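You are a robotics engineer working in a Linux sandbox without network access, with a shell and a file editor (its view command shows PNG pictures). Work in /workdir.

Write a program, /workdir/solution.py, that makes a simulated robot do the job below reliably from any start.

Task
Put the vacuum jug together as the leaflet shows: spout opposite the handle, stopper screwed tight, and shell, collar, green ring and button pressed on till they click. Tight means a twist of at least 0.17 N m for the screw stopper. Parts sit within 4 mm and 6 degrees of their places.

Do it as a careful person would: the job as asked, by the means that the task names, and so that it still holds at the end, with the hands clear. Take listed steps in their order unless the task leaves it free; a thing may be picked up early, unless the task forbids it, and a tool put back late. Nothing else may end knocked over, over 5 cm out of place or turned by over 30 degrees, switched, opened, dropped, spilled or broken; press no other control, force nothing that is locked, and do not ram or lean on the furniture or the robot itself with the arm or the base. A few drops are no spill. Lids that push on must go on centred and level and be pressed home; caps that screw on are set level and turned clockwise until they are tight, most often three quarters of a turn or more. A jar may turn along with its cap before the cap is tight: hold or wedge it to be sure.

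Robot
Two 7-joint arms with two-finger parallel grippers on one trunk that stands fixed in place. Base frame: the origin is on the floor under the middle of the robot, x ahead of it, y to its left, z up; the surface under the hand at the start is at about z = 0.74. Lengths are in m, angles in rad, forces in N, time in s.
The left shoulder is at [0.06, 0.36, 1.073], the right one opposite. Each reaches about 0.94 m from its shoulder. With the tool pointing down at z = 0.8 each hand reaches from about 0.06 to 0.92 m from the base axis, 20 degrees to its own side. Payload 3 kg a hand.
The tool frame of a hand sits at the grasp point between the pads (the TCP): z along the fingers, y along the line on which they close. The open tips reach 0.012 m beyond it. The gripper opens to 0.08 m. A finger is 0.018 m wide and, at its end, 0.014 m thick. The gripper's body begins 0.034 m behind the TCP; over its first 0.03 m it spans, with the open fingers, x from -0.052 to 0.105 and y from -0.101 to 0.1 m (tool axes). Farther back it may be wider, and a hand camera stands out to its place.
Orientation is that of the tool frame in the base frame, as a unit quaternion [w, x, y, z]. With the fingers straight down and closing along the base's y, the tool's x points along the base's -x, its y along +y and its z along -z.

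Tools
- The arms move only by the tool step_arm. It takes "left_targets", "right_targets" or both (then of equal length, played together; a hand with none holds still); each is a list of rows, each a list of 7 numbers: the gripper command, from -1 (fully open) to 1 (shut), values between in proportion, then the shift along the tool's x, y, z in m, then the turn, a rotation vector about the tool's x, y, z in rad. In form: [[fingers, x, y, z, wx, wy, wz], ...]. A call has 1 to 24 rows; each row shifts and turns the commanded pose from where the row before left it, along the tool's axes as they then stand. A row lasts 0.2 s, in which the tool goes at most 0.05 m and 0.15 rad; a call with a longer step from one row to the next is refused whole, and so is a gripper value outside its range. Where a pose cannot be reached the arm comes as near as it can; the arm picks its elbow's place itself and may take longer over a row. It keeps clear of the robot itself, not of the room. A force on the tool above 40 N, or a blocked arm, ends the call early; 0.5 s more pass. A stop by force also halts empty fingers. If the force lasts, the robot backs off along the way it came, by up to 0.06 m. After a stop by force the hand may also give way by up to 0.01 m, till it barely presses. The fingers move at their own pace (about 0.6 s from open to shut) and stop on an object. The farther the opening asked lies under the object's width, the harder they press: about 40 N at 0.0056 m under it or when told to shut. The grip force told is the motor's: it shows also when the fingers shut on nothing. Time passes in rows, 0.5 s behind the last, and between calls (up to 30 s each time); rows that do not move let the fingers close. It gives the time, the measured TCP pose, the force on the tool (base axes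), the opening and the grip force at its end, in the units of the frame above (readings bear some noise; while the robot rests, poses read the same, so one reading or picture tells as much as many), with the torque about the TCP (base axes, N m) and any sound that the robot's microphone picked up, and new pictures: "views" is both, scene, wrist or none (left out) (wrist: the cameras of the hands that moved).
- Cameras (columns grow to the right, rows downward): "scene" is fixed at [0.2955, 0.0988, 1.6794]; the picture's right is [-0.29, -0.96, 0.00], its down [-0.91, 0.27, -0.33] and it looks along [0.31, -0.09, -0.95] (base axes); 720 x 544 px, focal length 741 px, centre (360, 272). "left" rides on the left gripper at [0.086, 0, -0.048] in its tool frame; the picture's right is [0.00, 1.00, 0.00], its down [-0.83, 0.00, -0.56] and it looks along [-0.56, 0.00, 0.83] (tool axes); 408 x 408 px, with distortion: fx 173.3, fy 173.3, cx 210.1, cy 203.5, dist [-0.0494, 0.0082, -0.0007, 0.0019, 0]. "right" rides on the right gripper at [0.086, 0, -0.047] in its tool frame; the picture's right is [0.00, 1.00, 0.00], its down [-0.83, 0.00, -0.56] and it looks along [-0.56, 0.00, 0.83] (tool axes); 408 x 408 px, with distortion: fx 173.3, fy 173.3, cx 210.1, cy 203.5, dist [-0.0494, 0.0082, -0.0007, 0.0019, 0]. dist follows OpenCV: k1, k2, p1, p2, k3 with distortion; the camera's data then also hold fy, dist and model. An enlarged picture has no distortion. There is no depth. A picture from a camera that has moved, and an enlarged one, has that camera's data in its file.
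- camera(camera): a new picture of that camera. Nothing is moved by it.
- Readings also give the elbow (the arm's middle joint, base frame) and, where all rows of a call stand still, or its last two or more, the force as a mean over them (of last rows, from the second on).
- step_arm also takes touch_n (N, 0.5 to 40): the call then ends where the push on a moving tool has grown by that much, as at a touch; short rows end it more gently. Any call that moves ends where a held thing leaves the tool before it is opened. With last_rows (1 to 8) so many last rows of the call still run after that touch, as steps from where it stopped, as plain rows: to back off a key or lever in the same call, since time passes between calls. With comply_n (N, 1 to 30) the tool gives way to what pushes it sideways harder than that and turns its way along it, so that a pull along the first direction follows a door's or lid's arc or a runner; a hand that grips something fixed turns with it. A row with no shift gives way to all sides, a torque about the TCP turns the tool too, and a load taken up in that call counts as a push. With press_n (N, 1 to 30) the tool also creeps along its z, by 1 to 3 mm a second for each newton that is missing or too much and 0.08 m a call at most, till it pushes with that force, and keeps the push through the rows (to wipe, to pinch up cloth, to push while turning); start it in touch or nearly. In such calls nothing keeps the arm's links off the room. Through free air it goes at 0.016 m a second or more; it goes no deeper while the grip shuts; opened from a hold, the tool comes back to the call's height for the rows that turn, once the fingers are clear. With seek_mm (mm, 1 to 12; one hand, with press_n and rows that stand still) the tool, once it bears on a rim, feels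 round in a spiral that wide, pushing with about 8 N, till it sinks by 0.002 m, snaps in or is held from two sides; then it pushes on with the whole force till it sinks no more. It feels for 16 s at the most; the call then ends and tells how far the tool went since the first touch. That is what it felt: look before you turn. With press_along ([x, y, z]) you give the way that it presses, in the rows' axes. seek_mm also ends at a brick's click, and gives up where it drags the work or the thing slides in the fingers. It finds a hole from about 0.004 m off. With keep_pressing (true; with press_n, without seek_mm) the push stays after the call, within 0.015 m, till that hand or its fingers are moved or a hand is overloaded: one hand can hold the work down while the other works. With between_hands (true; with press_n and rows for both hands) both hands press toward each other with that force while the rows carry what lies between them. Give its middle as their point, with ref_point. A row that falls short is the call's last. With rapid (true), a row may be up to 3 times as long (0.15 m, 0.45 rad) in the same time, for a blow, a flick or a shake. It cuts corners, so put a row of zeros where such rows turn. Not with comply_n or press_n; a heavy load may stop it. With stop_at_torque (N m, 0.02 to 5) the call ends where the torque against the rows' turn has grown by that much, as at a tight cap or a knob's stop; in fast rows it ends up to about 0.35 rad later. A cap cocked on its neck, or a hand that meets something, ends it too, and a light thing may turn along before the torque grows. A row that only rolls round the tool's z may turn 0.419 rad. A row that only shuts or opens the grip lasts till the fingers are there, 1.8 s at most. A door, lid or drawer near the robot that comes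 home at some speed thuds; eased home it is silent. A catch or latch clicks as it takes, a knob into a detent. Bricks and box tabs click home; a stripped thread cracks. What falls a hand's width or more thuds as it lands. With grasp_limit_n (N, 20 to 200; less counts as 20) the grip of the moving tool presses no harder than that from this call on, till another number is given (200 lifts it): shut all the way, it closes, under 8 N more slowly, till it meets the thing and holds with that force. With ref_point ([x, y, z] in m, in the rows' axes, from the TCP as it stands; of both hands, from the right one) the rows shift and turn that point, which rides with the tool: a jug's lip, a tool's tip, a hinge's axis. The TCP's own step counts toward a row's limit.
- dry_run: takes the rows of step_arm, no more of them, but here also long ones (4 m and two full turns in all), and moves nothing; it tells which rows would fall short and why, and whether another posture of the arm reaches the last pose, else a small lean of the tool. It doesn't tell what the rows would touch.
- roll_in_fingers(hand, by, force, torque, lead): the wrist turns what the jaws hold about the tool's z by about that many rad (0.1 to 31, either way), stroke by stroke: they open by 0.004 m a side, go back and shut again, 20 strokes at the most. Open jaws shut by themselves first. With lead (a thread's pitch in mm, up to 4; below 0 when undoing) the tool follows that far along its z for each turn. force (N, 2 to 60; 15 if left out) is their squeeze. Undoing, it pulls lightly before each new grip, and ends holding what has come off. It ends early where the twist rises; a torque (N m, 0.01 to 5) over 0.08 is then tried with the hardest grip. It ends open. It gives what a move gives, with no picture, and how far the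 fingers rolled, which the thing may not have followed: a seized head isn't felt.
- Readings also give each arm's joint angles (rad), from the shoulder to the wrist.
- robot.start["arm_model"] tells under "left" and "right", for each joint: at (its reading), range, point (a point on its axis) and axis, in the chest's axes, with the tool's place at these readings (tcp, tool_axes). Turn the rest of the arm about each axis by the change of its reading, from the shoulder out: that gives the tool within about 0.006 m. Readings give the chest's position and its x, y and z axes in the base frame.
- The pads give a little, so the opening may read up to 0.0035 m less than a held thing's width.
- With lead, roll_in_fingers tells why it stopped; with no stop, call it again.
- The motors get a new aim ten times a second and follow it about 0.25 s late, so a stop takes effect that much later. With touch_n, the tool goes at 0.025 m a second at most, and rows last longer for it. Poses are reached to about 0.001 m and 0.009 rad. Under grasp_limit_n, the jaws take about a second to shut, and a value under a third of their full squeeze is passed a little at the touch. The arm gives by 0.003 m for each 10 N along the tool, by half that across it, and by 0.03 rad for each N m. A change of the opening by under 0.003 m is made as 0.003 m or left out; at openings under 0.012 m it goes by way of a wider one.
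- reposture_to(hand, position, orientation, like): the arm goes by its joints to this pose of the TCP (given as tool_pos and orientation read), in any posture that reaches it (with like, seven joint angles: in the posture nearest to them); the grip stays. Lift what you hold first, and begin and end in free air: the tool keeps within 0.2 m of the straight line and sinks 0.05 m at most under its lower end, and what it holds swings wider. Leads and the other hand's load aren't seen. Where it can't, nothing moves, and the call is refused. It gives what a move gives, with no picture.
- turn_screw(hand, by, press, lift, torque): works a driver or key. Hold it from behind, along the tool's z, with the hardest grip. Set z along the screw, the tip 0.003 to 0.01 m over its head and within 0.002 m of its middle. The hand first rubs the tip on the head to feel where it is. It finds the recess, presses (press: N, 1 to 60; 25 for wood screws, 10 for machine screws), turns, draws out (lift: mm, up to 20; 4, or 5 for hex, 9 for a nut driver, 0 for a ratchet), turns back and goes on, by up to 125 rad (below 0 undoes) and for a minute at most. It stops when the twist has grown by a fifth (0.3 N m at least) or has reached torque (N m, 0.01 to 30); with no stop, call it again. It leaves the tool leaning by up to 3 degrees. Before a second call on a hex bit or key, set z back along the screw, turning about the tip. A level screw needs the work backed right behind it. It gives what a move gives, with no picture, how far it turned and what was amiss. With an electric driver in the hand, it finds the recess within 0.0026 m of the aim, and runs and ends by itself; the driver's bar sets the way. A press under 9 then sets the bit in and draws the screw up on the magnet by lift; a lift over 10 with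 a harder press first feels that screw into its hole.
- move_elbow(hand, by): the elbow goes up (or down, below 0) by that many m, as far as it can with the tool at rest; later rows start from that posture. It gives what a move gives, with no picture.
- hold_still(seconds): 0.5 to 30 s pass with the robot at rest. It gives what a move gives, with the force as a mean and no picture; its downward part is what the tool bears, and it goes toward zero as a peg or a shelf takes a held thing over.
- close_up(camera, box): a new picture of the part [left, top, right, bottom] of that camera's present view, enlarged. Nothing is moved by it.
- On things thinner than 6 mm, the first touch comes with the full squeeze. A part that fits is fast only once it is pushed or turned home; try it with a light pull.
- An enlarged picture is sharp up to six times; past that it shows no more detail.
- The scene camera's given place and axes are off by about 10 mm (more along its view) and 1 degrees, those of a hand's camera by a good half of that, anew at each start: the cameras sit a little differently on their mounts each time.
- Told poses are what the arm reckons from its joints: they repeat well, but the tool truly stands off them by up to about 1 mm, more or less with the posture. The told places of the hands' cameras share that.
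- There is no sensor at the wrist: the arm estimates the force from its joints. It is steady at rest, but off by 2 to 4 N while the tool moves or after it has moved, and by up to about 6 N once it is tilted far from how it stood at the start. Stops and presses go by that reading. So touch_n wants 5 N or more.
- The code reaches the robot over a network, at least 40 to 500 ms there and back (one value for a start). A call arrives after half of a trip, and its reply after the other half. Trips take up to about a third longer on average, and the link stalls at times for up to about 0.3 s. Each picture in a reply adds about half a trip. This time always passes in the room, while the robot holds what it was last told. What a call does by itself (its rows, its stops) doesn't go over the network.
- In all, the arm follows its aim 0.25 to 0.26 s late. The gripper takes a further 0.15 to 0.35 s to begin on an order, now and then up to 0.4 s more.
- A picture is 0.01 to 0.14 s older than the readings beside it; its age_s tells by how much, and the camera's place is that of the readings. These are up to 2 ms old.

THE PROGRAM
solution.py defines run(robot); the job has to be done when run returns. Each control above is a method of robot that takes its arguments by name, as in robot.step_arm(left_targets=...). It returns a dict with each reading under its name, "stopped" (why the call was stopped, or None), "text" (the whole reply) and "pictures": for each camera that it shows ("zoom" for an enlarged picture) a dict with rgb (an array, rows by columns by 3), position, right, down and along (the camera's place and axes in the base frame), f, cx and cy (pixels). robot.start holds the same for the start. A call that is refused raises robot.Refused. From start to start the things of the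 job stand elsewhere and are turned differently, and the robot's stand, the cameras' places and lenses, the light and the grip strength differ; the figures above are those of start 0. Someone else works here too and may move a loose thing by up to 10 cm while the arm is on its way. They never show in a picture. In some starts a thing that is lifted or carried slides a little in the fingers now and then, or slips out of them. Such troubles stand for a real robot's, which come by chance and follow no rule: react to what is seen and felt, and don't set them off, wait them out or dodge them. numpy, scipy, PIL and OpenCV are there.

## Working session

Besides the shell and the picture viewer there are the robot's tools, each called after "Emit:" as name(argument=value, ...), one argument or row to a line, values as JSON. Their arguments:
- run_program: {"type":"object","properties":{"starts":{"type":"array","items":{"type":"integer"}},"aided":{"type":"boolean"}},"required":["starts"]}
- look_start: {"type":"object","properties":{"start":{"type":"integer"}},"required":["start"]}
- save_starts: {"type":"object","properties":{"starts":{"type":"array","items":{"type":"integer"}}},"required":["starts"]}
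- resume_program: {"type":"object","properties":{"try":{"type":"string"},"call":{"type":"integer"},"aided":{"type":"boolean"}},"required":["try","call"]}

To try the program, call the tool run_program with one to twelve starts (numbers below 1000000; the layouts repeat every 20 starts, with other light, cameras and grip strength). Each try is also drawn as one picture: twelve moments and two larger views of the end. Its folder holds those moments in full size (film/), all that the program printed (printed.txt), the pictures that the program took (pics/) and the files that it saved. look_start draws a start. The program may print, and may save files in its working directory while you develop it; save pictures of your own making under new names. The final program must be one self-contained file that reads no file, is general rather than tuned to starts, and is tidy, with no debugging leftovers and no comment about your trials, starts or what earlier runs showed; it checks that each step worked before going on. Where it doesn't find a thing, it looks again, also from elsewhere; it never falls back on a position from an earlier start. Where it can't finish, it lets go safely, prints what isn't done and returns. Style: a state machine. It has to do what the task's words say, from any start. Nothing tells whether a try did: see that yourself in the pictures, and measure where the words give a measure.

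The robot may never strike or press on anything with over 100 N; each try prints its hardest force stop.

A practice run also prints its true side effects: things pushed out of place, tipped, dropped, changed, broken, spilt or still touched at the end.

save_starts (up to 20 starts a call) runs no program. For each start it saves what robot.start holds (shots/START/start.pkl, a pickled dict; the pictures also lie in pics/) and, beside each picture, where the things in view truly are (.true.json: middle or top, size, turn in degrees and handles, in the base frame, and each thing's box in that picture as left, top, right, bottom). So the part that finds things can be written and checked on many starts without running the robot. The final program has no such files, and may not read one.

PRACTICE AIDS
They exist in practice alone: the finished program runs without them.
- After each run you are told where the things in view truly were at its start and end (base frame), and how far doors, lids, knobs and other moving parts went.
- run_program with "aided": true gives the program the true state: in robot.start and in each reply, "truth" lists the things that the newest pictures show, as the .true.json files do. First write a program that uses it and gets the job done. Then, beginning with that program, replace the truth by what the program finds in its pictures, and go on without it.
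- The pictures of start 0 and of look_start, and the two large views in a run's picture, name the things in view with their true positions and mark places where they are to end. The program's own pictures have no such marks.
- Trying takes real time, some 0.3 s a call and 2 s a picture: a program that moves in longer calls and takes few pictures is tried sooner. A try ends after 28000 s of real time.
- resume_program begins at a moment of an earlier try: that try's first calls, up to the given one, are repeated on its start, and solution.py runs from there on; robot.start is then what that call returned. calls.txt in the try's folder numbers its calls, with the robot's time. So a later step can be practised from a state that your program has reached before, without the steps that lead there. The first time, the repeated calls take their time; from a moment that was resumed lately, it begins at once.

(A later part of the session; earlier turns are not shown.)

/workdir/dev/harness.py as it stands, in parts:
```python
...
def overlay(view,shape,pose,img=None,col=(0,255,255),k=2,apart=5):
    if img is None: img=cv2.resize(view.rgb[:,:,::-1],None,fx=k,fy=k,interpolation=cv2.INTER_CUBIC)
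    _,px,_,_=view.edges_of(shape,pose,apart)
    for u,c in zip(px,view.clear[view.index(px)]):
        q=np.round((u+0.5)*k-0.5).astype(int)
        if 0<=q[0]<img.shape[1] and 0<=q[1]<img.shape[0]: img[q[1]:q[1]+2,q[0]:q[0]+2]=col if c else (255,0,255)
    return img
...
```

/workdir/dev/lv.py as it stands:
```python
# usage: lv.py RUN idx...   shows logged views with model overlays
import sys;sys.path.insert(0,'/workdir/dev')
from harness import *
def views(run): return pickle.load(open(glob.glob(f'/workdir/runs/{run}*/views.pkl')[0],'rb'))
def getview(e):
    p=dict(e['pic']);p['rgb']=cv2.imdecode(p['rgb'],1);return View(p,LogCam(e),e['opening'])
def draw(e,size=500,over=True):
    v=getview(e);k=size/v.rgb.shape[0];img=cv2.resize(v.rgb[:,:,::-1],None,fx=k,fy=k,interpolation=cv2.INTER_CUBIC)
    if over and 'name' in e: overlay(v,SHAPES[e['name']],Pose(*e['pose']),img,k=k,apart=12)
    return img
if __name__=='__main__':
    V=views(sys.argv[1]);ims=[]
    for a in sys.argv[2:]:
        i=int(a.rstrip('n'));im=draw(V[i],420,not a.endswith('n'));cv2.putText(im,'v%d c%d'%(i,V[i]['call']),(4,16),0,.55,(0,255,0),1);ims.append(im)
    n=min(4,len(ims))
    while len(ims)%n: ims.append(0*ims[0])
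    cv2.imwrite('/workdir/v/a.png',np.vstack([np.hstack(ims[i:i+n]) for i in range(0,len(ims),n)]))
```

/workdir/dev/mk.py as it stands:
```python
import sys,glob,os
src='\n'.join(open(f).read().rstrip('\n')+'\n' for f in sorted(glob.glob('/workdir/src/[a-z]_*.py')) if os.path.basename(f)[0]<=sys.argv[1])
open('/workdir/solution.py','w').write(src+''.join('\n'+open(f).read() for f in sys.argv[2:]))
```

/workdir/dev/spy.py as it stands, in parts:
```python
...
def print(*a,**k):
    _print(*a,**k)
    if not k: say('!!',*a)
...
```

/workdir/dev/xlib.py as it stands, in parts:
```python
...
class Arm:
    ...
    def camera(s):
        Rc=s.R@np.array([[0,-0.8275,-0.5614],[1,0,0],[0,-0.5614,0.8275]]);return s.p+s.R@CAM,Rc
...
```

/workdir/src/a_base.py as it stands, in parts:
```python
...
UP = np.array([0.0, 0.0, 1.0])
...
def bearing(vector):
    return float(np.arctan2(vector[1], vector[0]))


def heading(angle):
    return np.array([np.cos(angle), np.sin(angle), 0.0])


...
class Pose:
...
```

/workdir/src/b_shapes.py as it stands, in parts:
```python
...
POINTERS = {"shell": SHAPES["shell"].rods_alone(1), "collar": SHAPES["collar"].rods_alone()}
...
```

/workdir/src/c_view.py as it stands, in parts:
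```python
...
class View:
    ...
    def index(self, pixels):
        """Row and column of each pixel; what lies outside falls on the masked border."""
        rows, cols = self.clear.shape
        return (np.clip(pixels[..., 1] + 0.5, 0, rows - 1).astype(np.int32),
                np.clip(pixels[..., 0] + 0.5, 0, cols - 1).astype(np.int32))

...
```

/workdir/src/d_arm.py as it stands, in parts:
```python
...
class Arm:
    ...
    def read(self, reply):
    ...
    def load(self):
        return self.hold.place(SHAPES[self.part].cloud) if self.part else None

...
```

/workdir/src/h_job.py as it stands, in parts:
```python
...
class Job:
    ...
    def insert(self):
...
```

```bash
cd /workdir && awk '/^pick .* button right fits/{f=1} f' runs/033_start61/log.txt | cut -c1-220 | grep -v '^[a-z]' | head -30;  awk '/^pick .* button right fits/{f=1} f' runs/033_start69/log.txt | cut -c1-220 | head -30
```

```text
   measure button [-2.9 -1.5  0.6] z0.6 tilt 0.000 q 0.93 0.93 0.70 0.91 0.90 v156
   descend 35.1 short -0.1 F0.1
   hold [-0.   0.4 -0.8] [-17.6 -12.2  -0. ] w26.5 q 0.54 v157
   measure stopper None q 0.69 0.69 0.47 0.70 0.31 v159
!! aim: the jug is no longer where it was
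   measure stopper None q 0.54 0.54 0.43 0.64 0.30 v166
!! aim: the jug is no longer where it was
   measure stopper None q 0.65 0.65 0.45 0.65 0.29 v173
!! aim: the jug is no longer where it was
   measure stopper None q 0.65 0.65 0.44 0.64 0.28 v180
!! aim: the jug is no longer where it was
   measure stopper [-1.3  2.3  0.7] z198.7 tilt 0.000 q 0.55 0.55 0.57 0.65 0.51 v187
   hold [ 0.  -0.1  0.4] [13.6  8.6  0. ] w26.7 q 0.62 v188
   hold [ 0.  -0.  -0.1] [ 4.2 -3.7  0. ] w26.7 q 0.54 v189
   hold [0.  0.  0.1] [-0.1  5.  -0. ] w26.7 q 0.67 v190
   hold [0. 0. 0.] [-0.4  1.6 -0. ] w26.7 q 0.65 v191
   hold [ 0. -0.  0.] [0.1 1.3 0. ] w26.7 q 0.72 v192
   lined [-0.2  0.3 -0.7] [3.7 2. ]
      # 586 touch z258.7 F0.2 w26.7
      # 587 touch z258.7 F0.5 w26.7
   descend 11.7 short 2.0 F0.5
      # 591 ['heard: snap'] z257.4 F8.9 w26.7
   push 5 dz -1.2 0 F2.7
   measure button [ 0.  -0.2 -2.1] z233.9 tilt 0.009 q 0.84 0.84 0.80 0.84 0.97 v194
!! The jug is put together.
pick c427 t821 button right fits gap 30 lean 0.00
   measure button [0.5 1.7 0.9] z0.9 tilt 0.000 q 0.95 0.94 0.76 0.94 0.82 v139
   descend 35.4 short 0.4 F1.2
   hold [-0.   0.5 -0.1] [-12.4 -20.   -0. ] w26.6 q 0.51 v140
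carry c437 t843
aim c437 t843 button right fits gap 30 lean 0.03
   measure stopper [ 0.3  2.3 -0. ] z198.0 tilt 0.000 q 0.56 0.56 0.53 0.56 0.51 v142
insert c441 t851
!! insert: the button does not sit right in the fingers
recover c443 t854
carry c444 t856
aim c444 t856 button right fits gap 30 lean 0.03
   measure stopper [-0.2 -0.3  0.7] z198.7 tilt 0.000 q 0.55 0.55 0.48 0.55 0.50 v145
insert c448 t861
   hold [ 0.   0.1 -0.2] [ 2.3 -0.8  0. ] w26.6 q 0.42 v146
   lined [0.1 0.2 0.2] [-1.8 -0.8]
      # 452 ['heard: snap'] z257.9 F8.4 w26.6
   descend 12.7 short 1.4 F8.4
press c452 t869
   push 1 dz 0.0 0 F8.6
release c453 t870
inspect c455 t874
   measure button [-0.  -0.2 -2.2] z233.8 tilt 0.008 q 0.85 0.85 0.83 0.86 0.88 v148
choose c459 t878
finish c459 t878
!! The jug is put together.
```

```bash
cd /workdir && python3 dev/lv.py 033_start71 129 130 131 145 168 171 173 180
```

```text
(no output)
```

View /workdir/v/a.png

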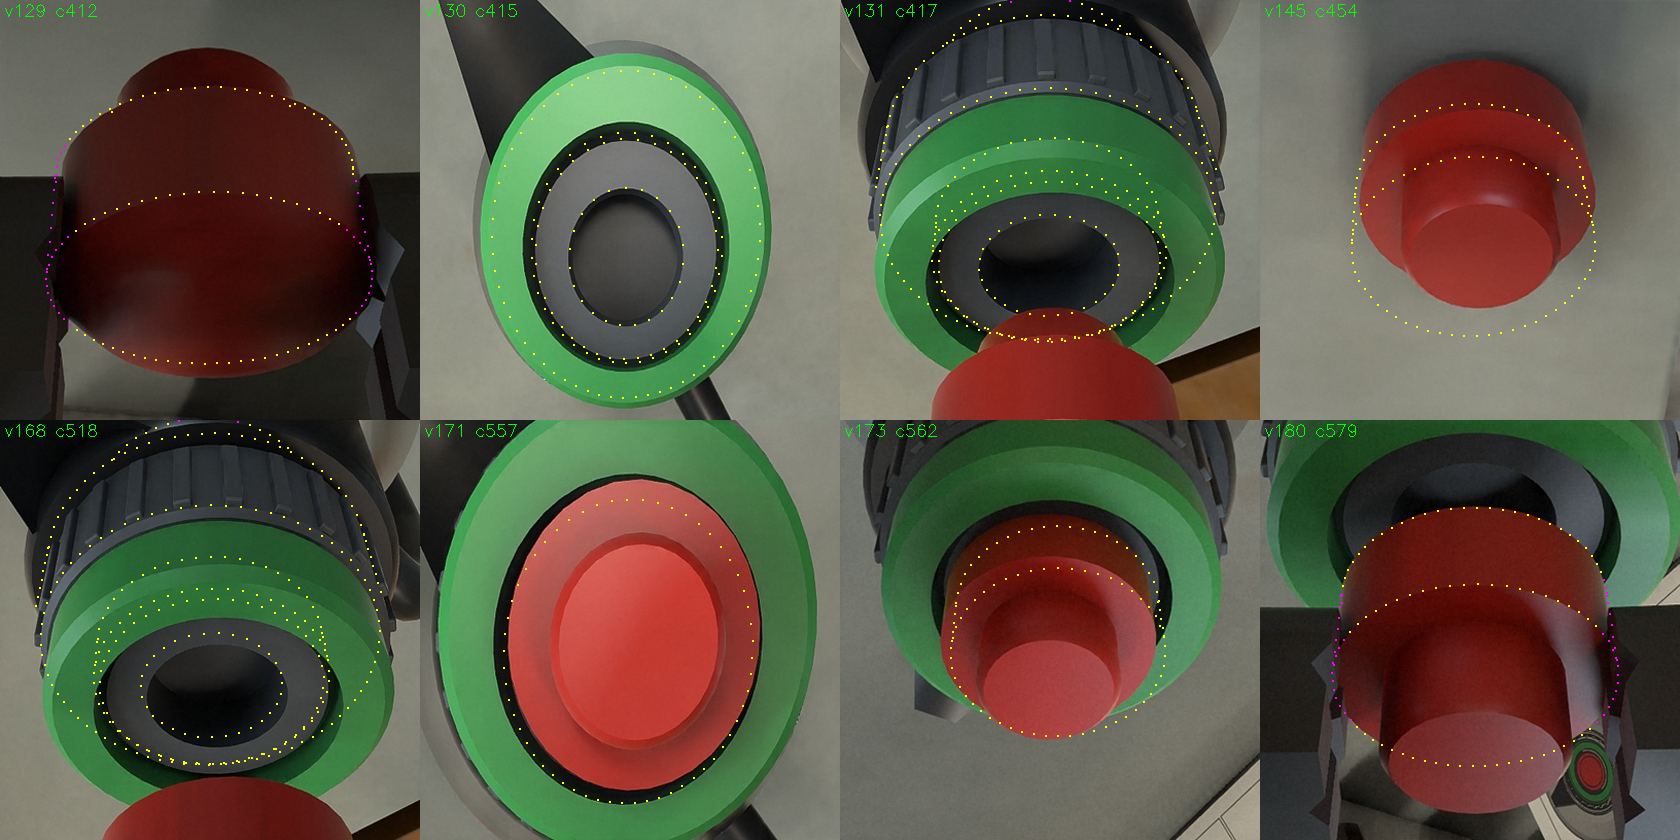

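```bash
cd /workdir && cat > dev/x4.py <<'EOF'
import sys;sys.path.insert(0,'/workdir/dev')
from lv import *
for d in sorted(glob.glob('/workdir/runs/03[0-3]_start*')):
    if not os.path.exists(d+'/log.txt'): continue
    L=open(d+'/log.txt').read().split('\n');V=pickle.load(open(d+'/views.pkl','rb'))
    ii=[i for i,l in enumerate(L) if re.match(r'pick .* collar \w+ fits',l)]
    if not ii: continue
    out=[]
    for l in L[ii[-1]:]:
        if l.startswith('choose'): break
        if l.startswith('   yaw'): out.append(' '.join(l.split()[1:]))
        if l.startswith('   hold'):
            v=int(l.split()[-1][1:]);R=V[v]['held'][2];out.append('h%.0f:%s q%s'%(np.degrees(np.arctan2(R[1,0],R[0,0])),re.findall(r'([-\d.]+) *\] w',l)[0],l.split()[-2]))
    print(d[-11:],' | '.join(out))
EOF
python3 dev/x4.py
```

```text
033_start60 collar -103.2 d-1.2 q 0.71 v88 | h-0:-3.4 q0.49 | h-0:0.2 q0.40 | h-0:3.3 q0.56 | h-0:-1.7 q0.36 | shell -85.1 d0.6 q 0.98 v97 | collar -86.3 d-0.6 q 0.61 v98
033_start61 collar -6.6 d-6.5 q 0.44 v112 | h180:45.4 q0.22 | h-178:3.8 q0.30 | h-177:-0. q0.31 | h-177:1.2 q0.28 | h-177:-0.3 q0.28 | shell -54.3 d1.2 q 0.96 0.93 v124 | collar -51.4 d4.1 q 0.44 v125
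033_start62 collar 126.4 d0.4 q 0.47 v84 | h160:-21.2 q0.33 | h159:-6.2 q0.38 | h158:0.8 q0.38 | shell -114.7 d-0.6 q 0.97 0.98 v94 | collar -118.4 d-4.2 q 0.47 v95
033_start67 collar -163.1 d-1.1 q 0.44 v84 | h-20:-33.4 q0.25 | h-22:58.2 q0.24 | h-19:62.4 q0.33 | shell -130.6 d-0.7 q 0.98 v92 | collar -135.9 d-6.0 q 0.53 0.56 v95
033_start68 collar -29.3 d0.7 q 0.59 v143 | h-0:-4.1 q0.51 | h-0:-1.4 q0.62 | h-1:-0.2 q0.62 | h-1:-0. q0.62 | shell -8.0 d0.0 q 0.98 v152 | collar -7.6 d0.4 q 0.84 v153
033_start69 collar 166.5 d-1.5 q 0.42 v91 | h-0:2.4 q0.71 | h0:-0.4 q0.64 | h0:-0.5 q0.62 | h0:0.6 q0.61 | shell -100.1 d0.2 q 0.78 0.92 v102 | collar -99.6 d0.7 q 0.51 v103
033_start70 collar -179.6 d0.3 q 0.78 v87 | h-0:2.6 q0.68 | h-0:-1.2 q0.69 | shell -145.3 d0.0 q 0.96 v94 | collar -144.7 d0.5 q 0.58 0.56 v97
033_start71 collar 30.6 d0.6 q 0.36 v81 | h-160:72.6 q0.30 | h-156:0.1 q0.45 | shell -65.6 d-0.1 q 0.96 0.97 v90 | collar -64.4 d1.0 q 0.62 v91
```

```bash
cd /workdir && cat > dev/x5.py <<'EOF'
import sys;sys.path.insert(0,'/workdir/dev')
from lv import *
ims=[]
for run,ii in (('033_start67',(82,84,85,88,95)),('033_start61',(110,112,113,116,125)),('033_start60',(86,88,89,92,98))):
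    V=views(run)
    for i in ii:
        e=V[i];v=getview(e);k=340/v.rgb.shape[0];img=cv2.resize((np.sqrt(v.rgb[:,:,::-1]/255.)*255).astype(np.uint8),None,fx=k,fy=k,interpolation=cv2.INTER_AREA)
        overlay(v,POINTERS['collar'],Pose(*e['pose']),img,k=k,apart=25);ims.append(img)
cv2.imwrite('/workdir/v/a.png',np.vstack([np.hstack(ims[i:i+5]) for i in range(0,15,5)]))
EOF
python3 dev/x5.py
```

```text
(no output)
```

View /workdir/v/a.png

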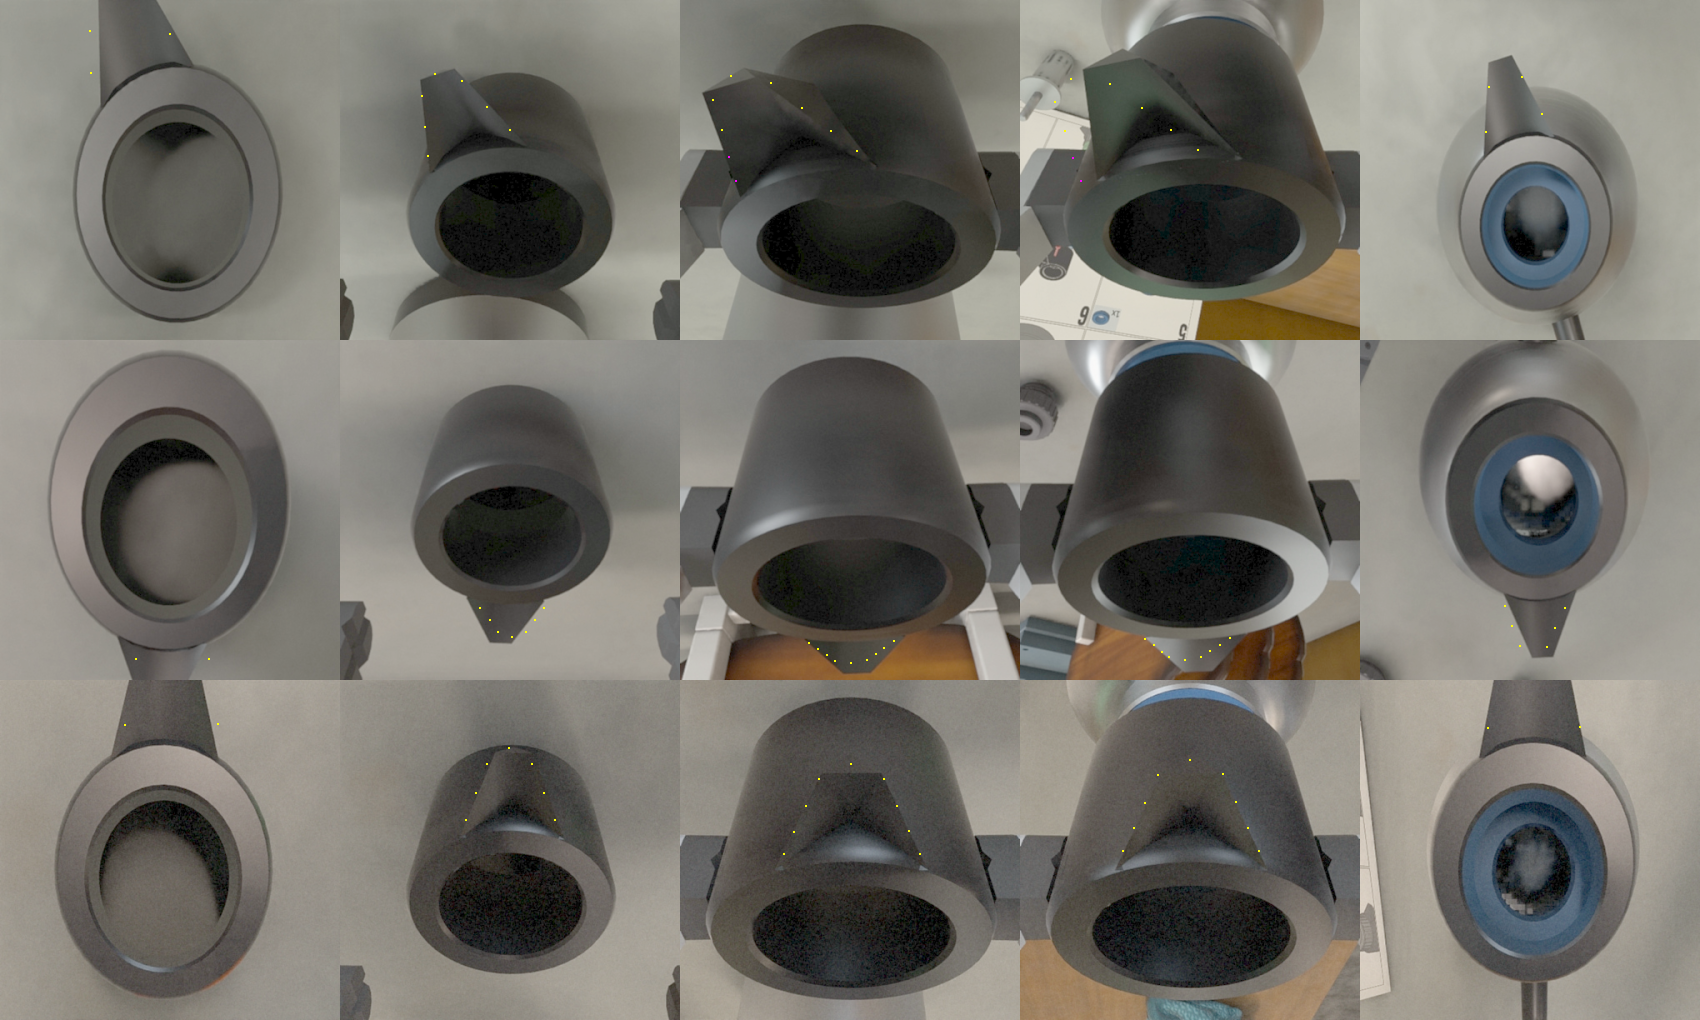

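```bash
cd /workdir && cat > dev/x6.py <<'EOF'

np.set_printoptions(suppress=True, precision=2, linewidth=200)
def run(robot):
    def tr(o): return ' '.join('%s %s y%.1f t%.1f'%(t['name'].split()[-1],(np.array(t['centre'])*1e3).round(1),t['yaw'],t['tilt']) for t in (o['truth'].values() if isinstance(o['truth'],dict) else o['truth']) if t['name'].split()[-1] in('stopper','shell','foot','collar','liner','seal','basket'))
    def show(tag,o):
        print(tag,np.array(o['right_tool_pos'])*1e3,o['right_force'],o['right_moment'],o.get('heard') or '',o['stopped'] or '');return o.get('heard')
    o=robot.start;show('start',o);print(tr(robot.camera(camera='scene')))
    w,x,y,z=o['right_orientation'];R=Rotation.from_quat([x,y,z,w]).as_matrix()
    for i in range(8):
        w,x,y,z=o['right_orientation'];R=Rotation.from_quat([x,y,z,w]).as_matrix()
        way=(0.2*heading(bearing(np.array([.06,-.36,0])-o['right_tool_pos']))-UP)@R
        o=robot.step_arm(right_targets=[[1,0,0,0,0,0,.12]]*3,press_n=10,press_along=way.tolist(),keep_pressing=True);show('s',o);print(tr(robot.camera(camera='scene')))
EOF
python3 dev/mk.py a dev/x6.py; sed -n 352,366p runs/033_start67/calls.txt | tr '\n' ';'
```

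```text
352 536.6 s step_arm;353 537.4 s step_arm;354 538.5 s step_arm;355 543.9 s step_arm;356 547.7 s step_arm;357 549.4 s step_arm;358 551.0 s step_arm;359 552.1 s step_arm;360 553.3 s step_arm;361 554.1 s step_arm;362 555.1 s step_arm;363 559.9 s step_arm;364 560.9 s step_arm;365 561.8 s step_arm;366 562.8 s step_arm;
```

Emit:
resume_program(
  try="033_start67",
  call=357,
  aided=true,
)

```text
start 67: the program ran to its end; ended at 560 s after 17 calls; force stops 0; side effects: vj stopper is still touched; picture: runs/036_start67/film.png
truly, at the start (base frame, m): jug foot middle [0.544, -0.08, 0.757], turned -92.0 degrees; liner cushion middle [0.665, -0.046, 0.748], turned 47.0 degrees; mirrored flask liner middle [0.697, 0.121, 0.822], turned 76.0 degrees; neck seal middle [0.634, -0.286, 0.747], turned 93.0 degrees; tea leaf basket middle [0.728, -0.159, 0.781], turned 58.0 degrees; steel jug shell middle [0.487, 0.096, 0.781], turned -174.0 degrees; spout collar middle [0.415, -0.068, 0.763], turned -164.0 degrees; screw stopper middle [0.427, -0.263, 0.762], turned -179.0 degrees; marker ring middle [0.526, -0.419, 0.745], turned -52.0 degrees; pouring button middle [0.346, -0.233, 0.751], turned 55.0 degrees; oval serving board middle [0.668, -0.61, 0.832], turned -90.0 degrees; oval serving board middle [0.726, -0.61, 0.832], turned -90.0 degrees; oval serving board middle [0.784, -0.61, 0.832], turned -90.0 degrees
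truly, at the end (base frame, m): jug foot middle [0.544, -0.081, 0.757], turned 125.0 degrees; liner cushion middle [0.544, -0.081, 0.753], turned -35.0 degrees; mirrored flask liner middle [0.544, -0.081, 0.843], turned -85.0 degrees; neck seal middle [0.544, -0.081, 0.926], turned -21.0 degrees; tea leaf basket middle [0.544, -0.08, 0.924], turned -63.0 degrees; steel jug shell middle [0.543, -0.105, 0.84], turned 87.0 degrees; spout collar middle [0.546, -0.071, 0.934], turned 82.0 degrees; screw stopper middle [0.544, -0.081, 0.96], turned 61.0 degrees; marker ring middle [0.526, -0.419, 0.745], turned -52.0 degrees; pouring button middle [0.346, -0.233, 0.751], turned 55.0 degrees; jug leaflet middle [0.891, -0.134, 0.873], turned -86.0 degrees
topper [543. -80. 960.] y-138.0 t0.0
s [544.1 -79.7 974.2] [-0.7, 0.0, 9.4] [-0.07, 0.03, 0.25]  
foot [543. -80. 757.] y-94.0 t0.0 liner [544. -81. 843.] y53.0 t0.0 seal [544. -81. 926.] y117.0 t0.0 basket [543. -81. 924.] y75.0 t0.0 shell [560. -62. 840.] y-133.0 t0.0 collar [536. -87. 934.] y-138.0 t0.0 stopper [543. -80. 960.] y-158.0 t0.0
s [544.1 -78.8 974.1] [-1.7, 0.9, 12.1] [0.13, 0.08, 0.69]  
foot [543. -79. 757.] y-113.0 t0.0 liner [544. -79. 843.] y35.0 t0.0 seal [543. -79. 926.] y99.0 t0.0 basket [543. -80. 924.] y57.0 t0.0 shell [565. -67. 840.] y-151.0 t0.0 collar [534. -83. 934.] y-156.0 t0.0 stopper [543. -79. 960.] y-178.0 t0.0
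s [544.3 -78.7 974.1] [-0.4, 1.7, 10.1] [0.16, -0.17, 0.45]  
foot [544. -79. 757.] y-133.0 t0.0 liner [544. -79. 843.] y15.0 t0.0 seal [544. -79. 926.] y79.0 t0.0 basket [543. -79. 924.] y37.0 t0.0 shell [568. -75. 840.] y-172.0 t0.0 collar [534. -79. 934.] y-177.0 t0.0 stopper [544. -79. 960.] y162.0 t0.0
s [544.5 -79.2 974.2] [0.0, 1.4, 9.9] [0.13, -0.1, 0.42]  
foot [544. -79. 757.] y-153.0 t0.0 liner [544. -80. 843.] y-5.0 t0.0 seal [544. -80. 926.] y59.0 t0.0 basket [543. -80. 924.] y17.0 t0.0 shell [568. -84. 840.] y168.0 t0.0 collar [534. -76. 934.] y163.0 t0.0 stopper [544. -79. 960.] y142.0 t0.0
s [544.3 -78.7 974.1] [-0.6, 0.6, 10.6] [0.19, -0.39, 0.51]  
foot [544. -79. 757.] y-174.0 t0.0 liner [544. -79. 843.] y-25.0 t0.0 seal [544. -79. 926.] y39.0 t0.0 basket [543. -79. 924.] y-3.0 t0.0 shell [565. -92. 840.] y148.0 t0.0 collar [536. -73. 934.] y143.0 t0.0 stopper [544. -79. 960.] y121.0 t0.0
s [544.4 -79.3 974.1] [1.7, 0.8, 11.5] [0.12, -0.21, 0.41]  
foot [544. -80. 757.] y166.0 t0.0 liner [544. -80. 843.] y-45.0 t0.0 seal [544. -80. 926.] y19.0 t0.0 basket [544. -80. 924.] y-23.0 t0.0 shell [559. -99. 840.] y128.0 t0.0 collar [539. -71. 934.] y123.0 t0.0 stopper [544. -80. 960.] y101.0 t0.0
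s [545.2 -80.  973.9] [0.7, 0.5, 10.0] [-0.1, -0.59, 0.55]  
foot [545. -80. 757.] y146.0 t0.0 liner [545. -81. 843.] y-65.0 t0.0 seal [545. -80. 926.] y-1.0 t0.0 basket [545. -80. 924.] y-43.0 t0.0 shell [ 552. -104.  840.] y107.0 t0.0 collar [543. -70. 934.] y102.0 t0.0 stopper [545. -80. 960.] y81.0 t0.0
s [544.5 -79.9 974. ] [0.9, -0.5, 11.1] [0.04, -0.2, 0.44]  
foot [544. -81. 757.] y126.0 t0.0 liner [544. -81. 843.] y-85.0 t0.0 seal [544. -81. 926.] y-21.0 t0.0 basket [544. -80. 924.] y-63.0 t0.0 shell [ 543. -105.  840.] y87.0 t0.0 collar [546. -71. 934.] y82.0 t0.0 stopper [544. -81. 960.] y61.0 t0.0
```

```bash
cd /workdir && cat > dev/x6.py <<'EOF'

np.set_printoptions(suppress=True, precision=2, linewidth=200)
def run(robot):
    def tr(o): return ' '.join('%s %s y%.0f t%.1f'%(t['name'].split()[-1],(np.array(t['centre'])*1e3).round(1),t['yaw'],t['tilt']) for t in (o['truth'].values() if isinstance(o['truth'],dict) else o['truth']) if t['name'].split()[-1] in('stopper','shell','foot','collar','liner'))
    def show(tag,o):
        print(tag,np.array(o['right_tool_pos'])*1e3,o['right_force'],o['right_moment'],o.get('heard') or '',o['stopped'] or '');return o.get('heard')
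    o=robot.start;show('start',o);print(tr(robot.camera(camera='scene')))
    o=robot.step_arm(right_targets=[[1,0,0,-.002,0,0,0]]*5);show('up',o);print(tr(robot.camera(camera='scene')))
    o=robot.step_arm(right_targets=[[1,0,0,.002,0,0,0]]*5);show('down',o);print(tr(robot.camera(camera='scene')))
    for i in range(8):
        w,x,y,z=o['right_orientation'];R=Rotation.from_quat([x,y,z,w]).as_matrix()
        way=(0.2*heading(bearing(np.array([.06,-.36,0])-o['right_tool_pos']))-UP)@R
        o=robot.step_arm(right_targets=[[1,*(way*.0018).tolist(),0,0,0]]);show('s',o)
    print(tr(robot.camera(camera='scene')))
EOF
python3 dev/mk.py a dev/x6.py
```

```text
(no output)
```

Emit:
resume_program(
  try="033_start67",
  call=361,
  aided=true,
)

```text
start 67: the program ran to its end; ended at 564 s after 14 calls; force stops 0; side effects: vj stopper is still touched; picture: runs/037_start67/film.png
truly, at the start (base frame, m): jug foot middle [0.544, -0.08, 0.757], turned -92.0 degrees; liner cushion middle [0.665, -0.046, 0.748], turned 47.0 degrees; mirrored flask liner middle [0.697, 0.121, 0.822], turned 76.0 degrees; neck seal middle [0.634, -0.286, 0.747], turned 93.0 degrees; tea leaf basket middle [0.728, -0.159, 0.781], turned 58.0 degrees; steel jug shell middle [0.487, 0.096, 0.781], turned -174.0 degrees; spout collar middle [0.415, -0.068, 0.763], turned -164.0 degrees; screw stopper middle [0.427, -0.263, 0.762], turned -179.0 degrees; marker ring middle [0.526, -0.419, 0.745], turned -52.0 degrees; pouring button middle [0.346, -0.233, 0.751], turned 55.0 degrees; oval serving board middle [0.668, -0.61, 0.832], turned -90.0 degrees; oval serving board middle [0.726, -0.61, 0.832], turned -90.0 degrees; oval serving board middle [0.784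, -0.61, 0.832], turned -90.0 degrees
truly, at the end (base frame, m): jug foot middle [0.544, -0.08, 0.757], turned -103.0 degrees; steel jug shell middle [0.566, -0.069, 0.84], turned -153.0 degrees; spout collar middle [0.535, -0.084, 0.933], turned -158.0 degrees; screw stopper middle [0.544, -0.08, 0.96], turned -179.0 degrees; marker ring middle [0.526, -0.419, 0.745], turned -52.0 degrees; pouring button middle [0.346, -0.233, 0.751], turned 55.0 degrees; jug leaflet middle [0.891, -0.134, 0.873], turned -86.0 degrees
start [544.2 -79.6 974.2] [-2.2, 0.0, 2.6] [0.13, -0.15, -0.07]  
foot [544. -80. 757.] y-103 t0.0 shell [565. -69. 840.] y-153 t0.0 collar [534. -84. 934.] y-158 t0.0 stopper [543. -80. 960.] y-179 t0.0
up [544.  -79.4 982.5] [-0.9, 1.4, -4.8] [-0.08, -0.22, -0.11]  
foot [544. -80. 757.] y-103 t0.0 shell [565. -69. 848.] y-153 t0.0 collar [534. -84. 942.] y-158 t0.0 stopper [543. -80. 968.] y-179 t0.0
down [544.5 -79.4 975.3] [-0.6, 0.6, 3.6] [0.04, 0.01, -0.06]  
foot [544. -80. 757.] y-103 t0.0 shell [566. -69. 841.] y-153 t0.0 collar [534. -84. 935.] y-158 t0.0 stopper [544. -80. 961.] y-179 t0.0
s [544.4 -79.8 975.2] [-0.3, 0.7, 8.5] [0.07, 0.06, -0.06]  
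s [544.5 -79.7 975.2] [-0.3, 0.3, 10.9] [0.04, 0.08, -0.04]  
s [544.8 -79.7 975.1] [-0.9, 0.5, 15.7] [0.05, 0.13, -0.05]  
s [544.6 -79.4 974.9] [-0.4, 0.5, 20.1] [-0.01, 0.13, -0.02]  
s [544.7 -80.  974. ] [-1.4, -0.5, 22.2] [0.06, 0.02, -0.09]  
s [544.9 -79.9 974. ] [-2.2, -1.3, 24.7] [0.03, 0.03, -0.06]  
s [544.6 -80.  974. ] [-0.8, -0.7, 29.1] [0.06, 0.01, -0.07]  
s [544.8 -80.  973.9] [-1.6, -0.7, 34.1] [0.07, 0.04, -0.05]  
foot [544. -80. 757.] y-103 t0.0 shell [566. -69. 840.] y-153 t0.0 collar [535. -84. 933.] y-158 t0.0 stopper [544. -80. 960.] y-179 t0.0
```

```bash
cd /workdir && cat > dev/x6.py <<'EOF'

np.set_printoptions(suppress=True, precision=2, linewidth=200)
def run(robot):
    def tr():
        o=robot.camera(camera='scene')
        print('    ',' '.join('%s z%.0f y%.0f'%(t['name'].split()[-1],t['centre'][2]*1e3,t['yaw']) for t in (o['truth'].values() if isinstance(o['truth'],dict) else o['truth']) if t['name'].split()[-1] in('stopper','shell','foot','collar','liner')))
    S={'o':robot.start}
    def go(tag,rows,**k):
        o=S['o']=robot.step_arm(right_targets=rows,**k);print(tag,round(o['right_tool_pos'][2]*1e3,1),o['right_force'],o['right_moment'],o.get('heard') or '',o['stopped'] or '');return o.get('heard')
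    def way():
        o=S['o'];w,x,y,z=o['right_orientation'];R=Rotation.from_quat([x,y,z,w]).as_matrix()
        return (0.2*heading(bearing(np.array([.06,-.36,0])-o['right_tool_pos']))-UP)@R
    def press():
        go('p',[[1,*(way()*.0018).tolist(),0,0,0]]*3)
        for i in range(7):
            if go('p',[[1,*(way()*.0018).tolist(),0,0,0]]) or S['o']['right_force'][2]>31: break
        go('e',[[1,*(-way()*.0004*S['o']['right_force'][2]).tolist(),0,0,0]])
    def lift():
        go('up',[[1,0,0,-.002,0,0,0]]*3);tr();go('down',[[1,0,0,.002,0,0,0]]*3)
    press();lift()
    go('undo',[[1,0,0,0,0,0,-.12]]*5,press_n=15,press_along=way().tolist());tr()
    go('e',[[1,*(-way()*.0004*S['o']['right_force'][2]).tolist(),0,0,0]])
    press();lift()
EOF
python3 dev/mk.py a dev/x6.py
```

```text
(no output)
```

Emit:
resume_program(
  try="033_start67",
  call=361,
  aided=true,
)

```text
start 67: the program ran to its end; ended at 573 s after 23 calls; force stops 0; side effects: vj stopper is still touched; picture: runs/038_start67/film.png
truly, at the start (base frame, m): jug foot middle [0.544, -0.08, 0.757], turned -92.0 degrees; liner cushion middle [0.665, -0.046, 0.748], turned 47.0 degrees; mirrored flask liner middle [0.697, 0.121, 0.822], turned 76.0 degrees; neck seal middle [0.634, -0.286, 0.747], turned 93.0 degrees; tea leaf basket middle [0.728, -0.159, 0.781], turned 58.0 degrees; steel jug shell middle [0.487, 0.096, 0.781], turned -174.0 degrees; spout collar middle [0.415, -0.068, 0.763], turned -164.0 degrees; screw stopper middle [0.427, -0.263, 0.762], turned -179.0 degrees; marker ring middle [0.526, -0.419, 0.745], turned -52.0 degrees; pouring button middle [0.346, -0.233, 0.751], turned 55.0 degrees; oval serving board middle [0.668, -0.61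, 0.832], turned -90.0 degrees; oval serving board middle [0.726, -0.61, 0.832], turned -90.0 degrees; oval serving board middle [0.784, -0.61, 0.832], turned -90.0 degrees
truly, at the end (base frame, m): jug foot middle [0.544, -0.08, 0.757], turned -103.0 degrees; steel jug shell middle [0.556, -0.059, 0.841], turned -118.0 degrees; spout collar middle [0.538, -0.089, 0.935], turned -123.0 degrees; screw stopper middle [0.544, -0.08, 0.961], turned -145.0 degrees; marker ring middle [0.526, -0.419, 0.745], turned -52.0 degrees; pouring button middle [0.346, -0.233, 0.751], turned 55.0 degrees; jug leaflet middle [0.891, -0.134, 0.873], turned -86.0 degrees
p 974.1 [-1.7, 0.2, 13.2] [0.06, -0.07, -0.06]  
p 974.1 [-2.6, -0.1, 18.1] [0.0, -0.03, -0.07]  
p 974.0 [-1.9, -0.8, 22.3] [0.0, -0.03, -0.06]  
p 974.0 [-1.7, 0.6, 24.3] [0.02, -0.04, -0.07]  
p 974.0 [-2.6, 0.4, 29.2] [-0.03, -0.02, -0.1]  
p 973.9 [-3.7, -0.1, 34.0] [-0.04, -0.03, -0.08]  
e 974.1 [-2.2, -0.5, 5.4] [0.28, -0.22, -0.1]  
up 977.1 [-0.4, 0.7, -4.5] [0.22, -0.2, -0.21]  
     foot z757 y-103 shell z843 y-153 collar z937 y-158 stopper z963 y-179
down 975.3 [0.3, 0.7, 5.0] [0.15, 0.0, -0.15]  
undo 975.1 [-1.4, 0.7, 14.5] [0.18, 0.02, -0.24]  
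     foot z757 y-103 shell z841 y-119 collar z935 y-124 stopper z961 y-145
e 975.3 [0.0, 1.2, 4.2] [0.24, -0.05, -0.25]  
p 975.0 [-0.9, 0.9, 15.4] [0.18, 0.0, -0.22]  
p 974.8 [-1.0, 1.0, 19.1] [0.25, -0.02, -0.22]  
p 974.0 [0.5, 1.0, 19.5] [0.25, -0.03, -0.19]  
p 974.0 [-1.0, 1.3, 23.9] [0.18, 0.01, -0.19]  
p 974.0 [-0.4, 0.9, 28.4] [0.16, 0.05, -0.2]  
p 974.0 [-1.1, 0.4, 32.9] [0.15, 0.05, -0.18]  
e 974.2 [0.2, 2.2, 3.6] [0.35, -0.15, -0.19]  
up 976.7 [0.1, 1.4, -4.3] [0.25, -0.2, -0.25]  
     foot z757 y-103 shell z842 y-118 collar z936 y-123 stopper z962 y-145
down 975.5 [-1.0, 0.2, 5.6] [0.21, -0.1, -0.27]
```

```bash
cd /workdir && grep -l "pop" runs/*/printed.txt runs/*/log.txt 2>/dev/null; for f in $(grep -l "pop" runs/*/log.txt); do echo == $f; grep -n -E "pop|snap|   push" $f | cut -c1-50,400-460 | tail -12; done; for f in $(grep -l "pop" runs/*/printed.txt); do echo == $f; grep -n -E "pop|snap" $f | cut -c1-200 | tail -8; done
```

```text
runs/018_start1/printed.txt
runs/023_start5/printed.txt
runs/030_start42/printed.txt
runs/031_start42/printed.txt
runs/027_start41/log.txt
runs/028_start42/log.txt
runs/033_start67/log.txt
== runs/027_start41/log.txt
133:      # 270 ['heard: snap'] z183.5 F19.5 w51.2
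134:   push 8 dz -1.0 True F2.5
175:      # 335 ['heard: snap'] z206.3 F21.2 w59.5
176:   push 8 dz -1.2 True F3.2
231:      # 451 ['heard: pop', 'stopped in row 5 (
== runs/028_start42/log.txt
93:      # 186 ['heard: snap'] z182.9 F20.4 w51.1
94:   push 6 dz -1.3 True F13.8
133:      # 255 ['heard: snap'] z206.0 F22.4 w58.4
134:   push 11 dz -1.3 True F8.9
173:      # 318 ['heard: pop'] z240.2 F14.2 w50.6
207:      # 489 ['heard: snap'] z248.0 F18.2 w44.9
208:   push 10 dz -2.3 True F8.2
223:      # 513 ['heard: snap', "stopped in row 3 
226:   push 1 dz 0.0 True F-0.1
== runs/033_start67/log.txt
70:      # 172 ['heard: snap'] z183.2 F21.6 w51.4
71:   push 9 dz -1.4 0 F12.9
115:      # 241 ['heard: snap'] z206.3 F18.0 w57.8
116:   push 6 dz -1.1 0 F6.9
159: -0.10/234.8/12 0.35/234.7/9      # 360 ['hear
161:   push 11 dz -1.1 1 F2.0
207:      # 478 ['heard: snap'] z248.9 F16.3 w44.9
208:   push 11 dz -1.5 1 F2.9
211:   push 13 dz -0.2 1 F4.9
231:      # 535 ['heard: snap'] z257.3 F8.0 w26.5
232:   push 15 dz -1.1 1 F16.3
236:   push 15 dz -0.2 1 F10.7
== runs/018_start1/printed.txt
94:     # 224 step_arm ['heard: snap, snap'] ["right joints allow a turn about the tool's z of", 'heard']
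153:     # 339 step_arm ['the left forearm leant on something, up to 26 N', 'heard: pop', 'stopped in row 11 (left hand): the arm was blocked (forearm on something outside); the commanded pose is now 
== runs/023_start5/printed.txt
30:     # 401 step_arm ['heard: pop'] ["right joints allow a turn about the tool's z of", 'heard']
== runs/030_start42/printed.txt
1:press [517.4  68.2 980.7] [-2.3, 2.2, 14.2] [0.16, 0.09, -0.03] pop None
== runs/031_start42/printed.txt
8:side [518.6  67.3 980.5] [-3.8, 3.2, 13.8] [-0.1, 0.05, -0.05] pop 
```

```bash
cd /workdir && python3 - <<'EOF'
s=open('dev/x6.py').read()
i=s.index('    press();lift()')
s=s[:i]+'''    go('up',[[1,0,0,-.002,0,0,0]]*15);tr();go('down',[[1,0,0,.002,0,0,0]]*15,touch_n=12);tr()
    press();lift()
    go('undo',[[1,0,0,0,0,0,.12]]*3,press_n=6,press_along=way().tolist());tr()
'''
open('dev/x6.py','w').write(s)
EOF
python3 dev/mk.py a dev/x6.py
```

```text
(no output)
```

Emit:
resume_program(
  try="033_start67",
  call=361,
  aided=true,
)

```text
start 67: the program ran to its end; ended at 571 s after 17 calls; force stops 0; side effects: vj stopper is still touched; picture: runs/039_start67/film.png
truly, at the start (base frame, m): jug foot middle [0.544, -0.08, 0.757], turned -92.0 degrees; liner cushion middle [0.665, -0.046, 0.748], turned 47.0 degrees; mirrored flask liner middle [0.697, 0.121, 0.822], turned 76.0 degrees; neck seal middle [0.634, -0.286, 0.747], turned 93.0 degrees; tea leaf basket middle [0.728, -0.159, 0.781], turned 58.0 degrees; steel jug shell middle [0.487, 0.096, 0.781], turned -174.0 degrees; spout collar middle [0.415, -0.068, 0.763], turned -164.0 degrees; screw stopper middle [0.427, -0.263, 0.762], turned -179.0 degrees; marker ring middle [0.526, -0.419, 0.745],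 turned -52.0 degrees; pouring button middle [0.346, -0.233, 0.751], turned 55.0 degrees; oval serving board middle [0.668, -0.61, 0.832], turned -90.0 degrees; oval serving board middle [0.726, -0.61, 0.832], turned -90.0 degrees; oval serving board middle [0.784, -0.61, 0.832], turned -90.0 degrees
truly, at the end (base frame, m): jug foot middle [0.545, -0.079, 0.757], turned -103.0 degrees; steel jug shell middle [0.568, -0.078, 0.858], turned -174.0 degrees; spout collar middle [0.533, -0.08, 0.951], turned -179.0 degrees; screw stopper middle [0.543, -0.08, 0.977], turned 160.0 degrees; marker ring middle [0.526, -0.419, 0.745], turned -52.0 degrees; pouring button middle [0.346, -0.233, 0.751], turned 55.0 degrees; jug leaflet middle [0.891, -0.134, 0.873], turned -86.0 degrees
up 1004.0 [-0.8, 0.3, -3.7] [0.16, -0.11, -0.04]  
     foot z757 y-103 liner z843 y45 shell z870 y-153 collar z963 y-158 stopper z990 y-179
down 992.7 [-1.2, -0.3, -3.0] [0.14, -0.08, 0.02]  stopped in row 9 (right hand): the force on the tool changed by as much as was asked; the commanded pose now lies on the row's line, as far along as the tool got
     foot z757 y-103 shell z858 y-153 collar z952 y-158 stopper z978 y-179
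p 992.3 [-2.0, -2.0, 10.8] [0.02, -0.01, 0.08]  
p 992.2 [-2.2, -2.3, 12.6] [0.03, 0.03, 0.08]  
p 992.1 [-3.5, -3.0, 18.3] [0.0, 0.08, 0.07]  
p 992.0 [-3.2, -3.6, 22.7] [0.01, 0.01, 0.07]  
p 991.9 [-3.7, -4.1, 25.9] [0.01, 0.01, 0.07]  
p 991.7 [-4.6, -3.3, 29.3] [-0.01, 0.03, 0.05]  
p 991.5 [-4.1, -3.8, 33.6] [0.01, 0.0, 0.06]  
e 992.2 [-1.3, -0.5, 3.4] [0.21, -0.13, 0.01]  
up 995.2 [-1.8, 0.0, -4.2] [0.1, -0.14, -0.03]  
     foot z757 y-103 shell z861 y-153 collar z955 y-158 stopper z981 y-179
down 992.5 [-2.2, -0.6, 3.6] [0.03, -0.01, 0.06]  
undo 991.6 [0.1, 1.7, 2.4] [0.32, -0.07, -0.01]  
     foot z757 y-103 shell z858 y-174 collar z951 y-178 stopper z977 y160
```

```bash
cd /workdir && python3 - <<'EOF'
s=open('dev/x6.py').read()
i=s.index('    press();lift()')
s=s[:i]+'''    go('seek',[[1,0,0,0,0,0,0]]*2,press_n=8,seek_mm=3);tr()
    go('down',[[1,0,0,.002,0,0,0]]*12,touch_n=8);tr()
    press();lift()
'''
open('dev/x6.py','w').write(s)
EOF
python3 dev/mk.py a dev/x6.py
```

```text
(no output)
```

Emit:
resume_program(
  try="033_start67",
  call=361,
  aided=true,
)

```text
start 67: the program ran to its end; ended at 579 s after 20 calls; force stops 0; side effects: vj stopper is still touched; picture: runs/040_start67/film.png
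truly, at the start (base frame, m): jug foot middle [0.544, -0.08, 0.757], turned -92.0 degrees; liner cushion middle [0.665, -0.046, 0.748], turned 47.0 degrees; mirrored flask liner middle [0.697, 0.121, 0.822], turned 76.0 degrees; neck seal middle [0.634, -0.286, 0.747], turned 93.0 degrees; tea leaf basket middle [0.728, -0.159, 0.781], turned 58.0 degrees; steel jug shell middle [0.487, 0.096, 0.781], turned -174.0 degrees; spout collar middle [0.415, -0.068, 0.763], turned -164.0 degrees; screw stopper middle [0.427, -0.263, 0.762], turned -179.0 degrees; marker ring middle [0.526, -0.419, 0.745], turned -52.0 degrees; pouring button middle [0.346, -0.233, 0.751], turned 55.0 degrees; oval serving board middle [0.668, -0.61, 0.832], turned -90.0 degrees; oval serving board middle [0.726, -0.61, 0.832], turned -90.0 degrees; oval serving board middle [0.784, -0.61, 0.832], turned -90.0 degrees
truly, at the end (base frame, m): jug foot middle [0.544, -0.079, 0.757], turned -103.0 degrees; steel jug shell middle [0.566, -0.068, 0.841], turned -153.0 degrees; spout collar middle [0.535, -0.082, 0.935], turned -158.0 degrees; screw stopper middle [0.544, -0.078, 0.961], turned -179.0 degrees; marker ring middle [0.526, -0.419, 0.745], turned -52.0 degrees; pouring button middle [0.346, -0.233, 0.751], turned 55.0 degrees; jug leaflet middle [0.891, -0.134, 0.873], turned -86.0 degrees
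up 1003.4 [-0.8, 0.5, -4.2] [0.09, -0.04, -0.09]  
     foot z757 y-103 liner z843 y45 shell z869 y-153 collar z963 y-158 stopper z989 y-179
down 992.7 [-1.2, -0.2, -2.0] [0.03, -0.12, 0.02]  stopped in row 9 (right hand): the force on the tool changed by as much as was asked; the commanded pose now lies on the row's line, as far along as the tool got
     foot z757 y-103 shell z858 y-153 collar z952 y-158 stopper z978 y-179
seek 976.0 [-1.0, 0.3, -3.1] [0.22, -0.12, -0.1]  stopped in row 2 (right hand): it sank and bears again, or is held from two sides; the commanded pose is now the measured one
     foot z757 y-103 shell z842 y-153 collar z935 y-158 stopper z962 y-179
down 975.9 [-0.9, -0.1, -3.3] [0.22, -0.08, -0.11]  stopped in row 4 (right hand): the force on the tool changed by as much as was asked; the commanded pose now lies on the row's line, as far along as the tool got
     foot z757 y-103 shell z841 y-153 collar z935 y-158 stopper z961 y-179
p 975.3 [-1.5, -1.7, 7.0] [0.23, -0.07, -0.06]  
p 975.2 [-1.3, -0.5, 12.1] [0.22, -0.02, -0.08]  
p 974.9 [-1.5, 0.0, 16.4] [0.17, -0.01, -0.09]  
p 974.8 [-1.1, -0.2, 18.8] [0.09, -0.05, -0.11]  
p 974.2 [-1.9, -1.6, 22.4] [0.11, -0.09, -0.03]  
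p 974.2 [-1.4, -1.6, 25.7] [0.04, -0.1, -0.04]  
p 974.1 [-2.2, -2.0, 30.7] [0.02, -0.06, 0.0]  
p 974.0 [-2.6, -0.7, 35.1] [0.07, -0.08, -0.05]  
e 974.1 [-1.1, 0.5, 2.9] [0.19, -0.27, -0.02]  
up 977.0 [0.1, 0.3, -5.2] [0.2, -0.23, -0.05]  
     foot z757 y-103 shell z843 y-153 collar z937 y-158 stopper z963 y-179
down 975.3 [-1.4, -0.1, 5.3] [0.29, -0.13, -0.04]
```

```bash
cd /workdir && python3 - <<'EOF'
s=open('dev/x6.py').read()
i=s.index("    go('up',[[1,0,0,-.002,0,0,0]]*15)")
s=s[:i].replace('right','left').replace('.06,-.36','.06,.36')+'''    tr();press();tr();lift()
'''
open('dev/x7.py','w').write(s)
EOF
python3 dev/mk.py a dev/x7.py
```

```text
(no output)
```

Emit:
resume_program(
  try="028_start42",
  call=318,
  aided=true,
)

```text
start 42: the program ran to its end; ended at 628 s after 10 calls; force stops 0; side effects: vj stopper is still touched; picture: runs/041_start42/film.png
truly, at the start (base frame, m): jug foot middle [0.514, 0.07, 0.757], turned -94.0 degrees; liner cushion middle [0.59, 0.192, 0.748], turned -89.0 degrees; mirrored flask liner middle [0.639, 0.284, 0.822], turned 173.0 degrees; neck seal middle [0.649, 0.009, 0.747], turned 31.0 degrees; tea leaf basket middle [0.63, -0.142, 0.781], turned -138.0 degrees; steel jug shell middle [0.335, 0.266, 0.781], turned -28.0 degrees; spout collar middle [0.516, -0.076, 0.763], turned 125.0 degrees; screw stopper middle [0.378, 0.038, 0.762], turned -166.0 degrees; marker ring middle [0.426, -0.2, 0.745], turned 109.0 degrees; pouring button middle [0.603, -0.064, 0.751], turned -112.0 degrees; oval serving board middle [0.618, -0.46, 0.832], turned -90.0 degrees; jug leaflet middle [0.826, -0.054, 0.873], turned -96.0 degrees; oval serving board middle [0.676, -0.46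, 0.832], turned -90.0 degrees; oval serving board middle [0.734, -0.46, 0.832], turned -90.0 degrees; board holder middle [0.704, -0.46, 0.777], turned -90.0 degrees; oval serving board middle [0.792, -0.46, 0.832], turned -90.0 degrees
truly, at the end (base frame, m): jug foot middle [0.516, 0.069, 0.757], turned -94.0 degrees; steel jug shell middle [0.525, 0.092, 0.841], turned -110.0 degrees; spout collar middle [0.513, 0.059, 0.935], turned -112.0 degrees; screw stopper middle [0.517, 0.069, 0.967], turned 153.0 degrees; marker ring middle [0.426, -0.2, 0.745], turned 109.0 degrees; pouring button middle [0.382, -0.087, 0.751], turned -52.0 degrees; jug leaflet middle [0.826, -0.054, 0.873], turned -96.0 degrees; oval serving board middle [0.618, -0.46, 0.832], turned -90.0 degrees
     foot z757 y-94 shell z840 y-110 collar z934 y-113 stopper z966 y153
p 980.0 [-3.4, 3.4, 25.2] [-0.03, 0.12, -0.01]  
p 980.1 [-3.7, 3.1, 26.7] [-0.05, 0.1, -0.01]  
p 979.9 [-3.3, 3.0, 30.5] [-0.03, 0.1, -0.02]  
p 979.9 [-2.5, 2.1, 34.1] [-0.03, 0.08, -0.03]  
e 980.1 [-1.2, 0.2, 4.1] [-0.1, -0.17, -0.05]  
     foot z757 y-94 shell z840 y-110 collar z934 y-113 stopper z966 y153
up 981.7 [1.1, -1.1, -5.2] [-0.08, -0.05, -0.11]  
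     foot z757 y-94 shell z842 y-110 collar z935 y-113 stopper z967 y153
down 981.2 [-0.2, 0.4, 6.2] [-0.05, 0.0, -0.05]
```

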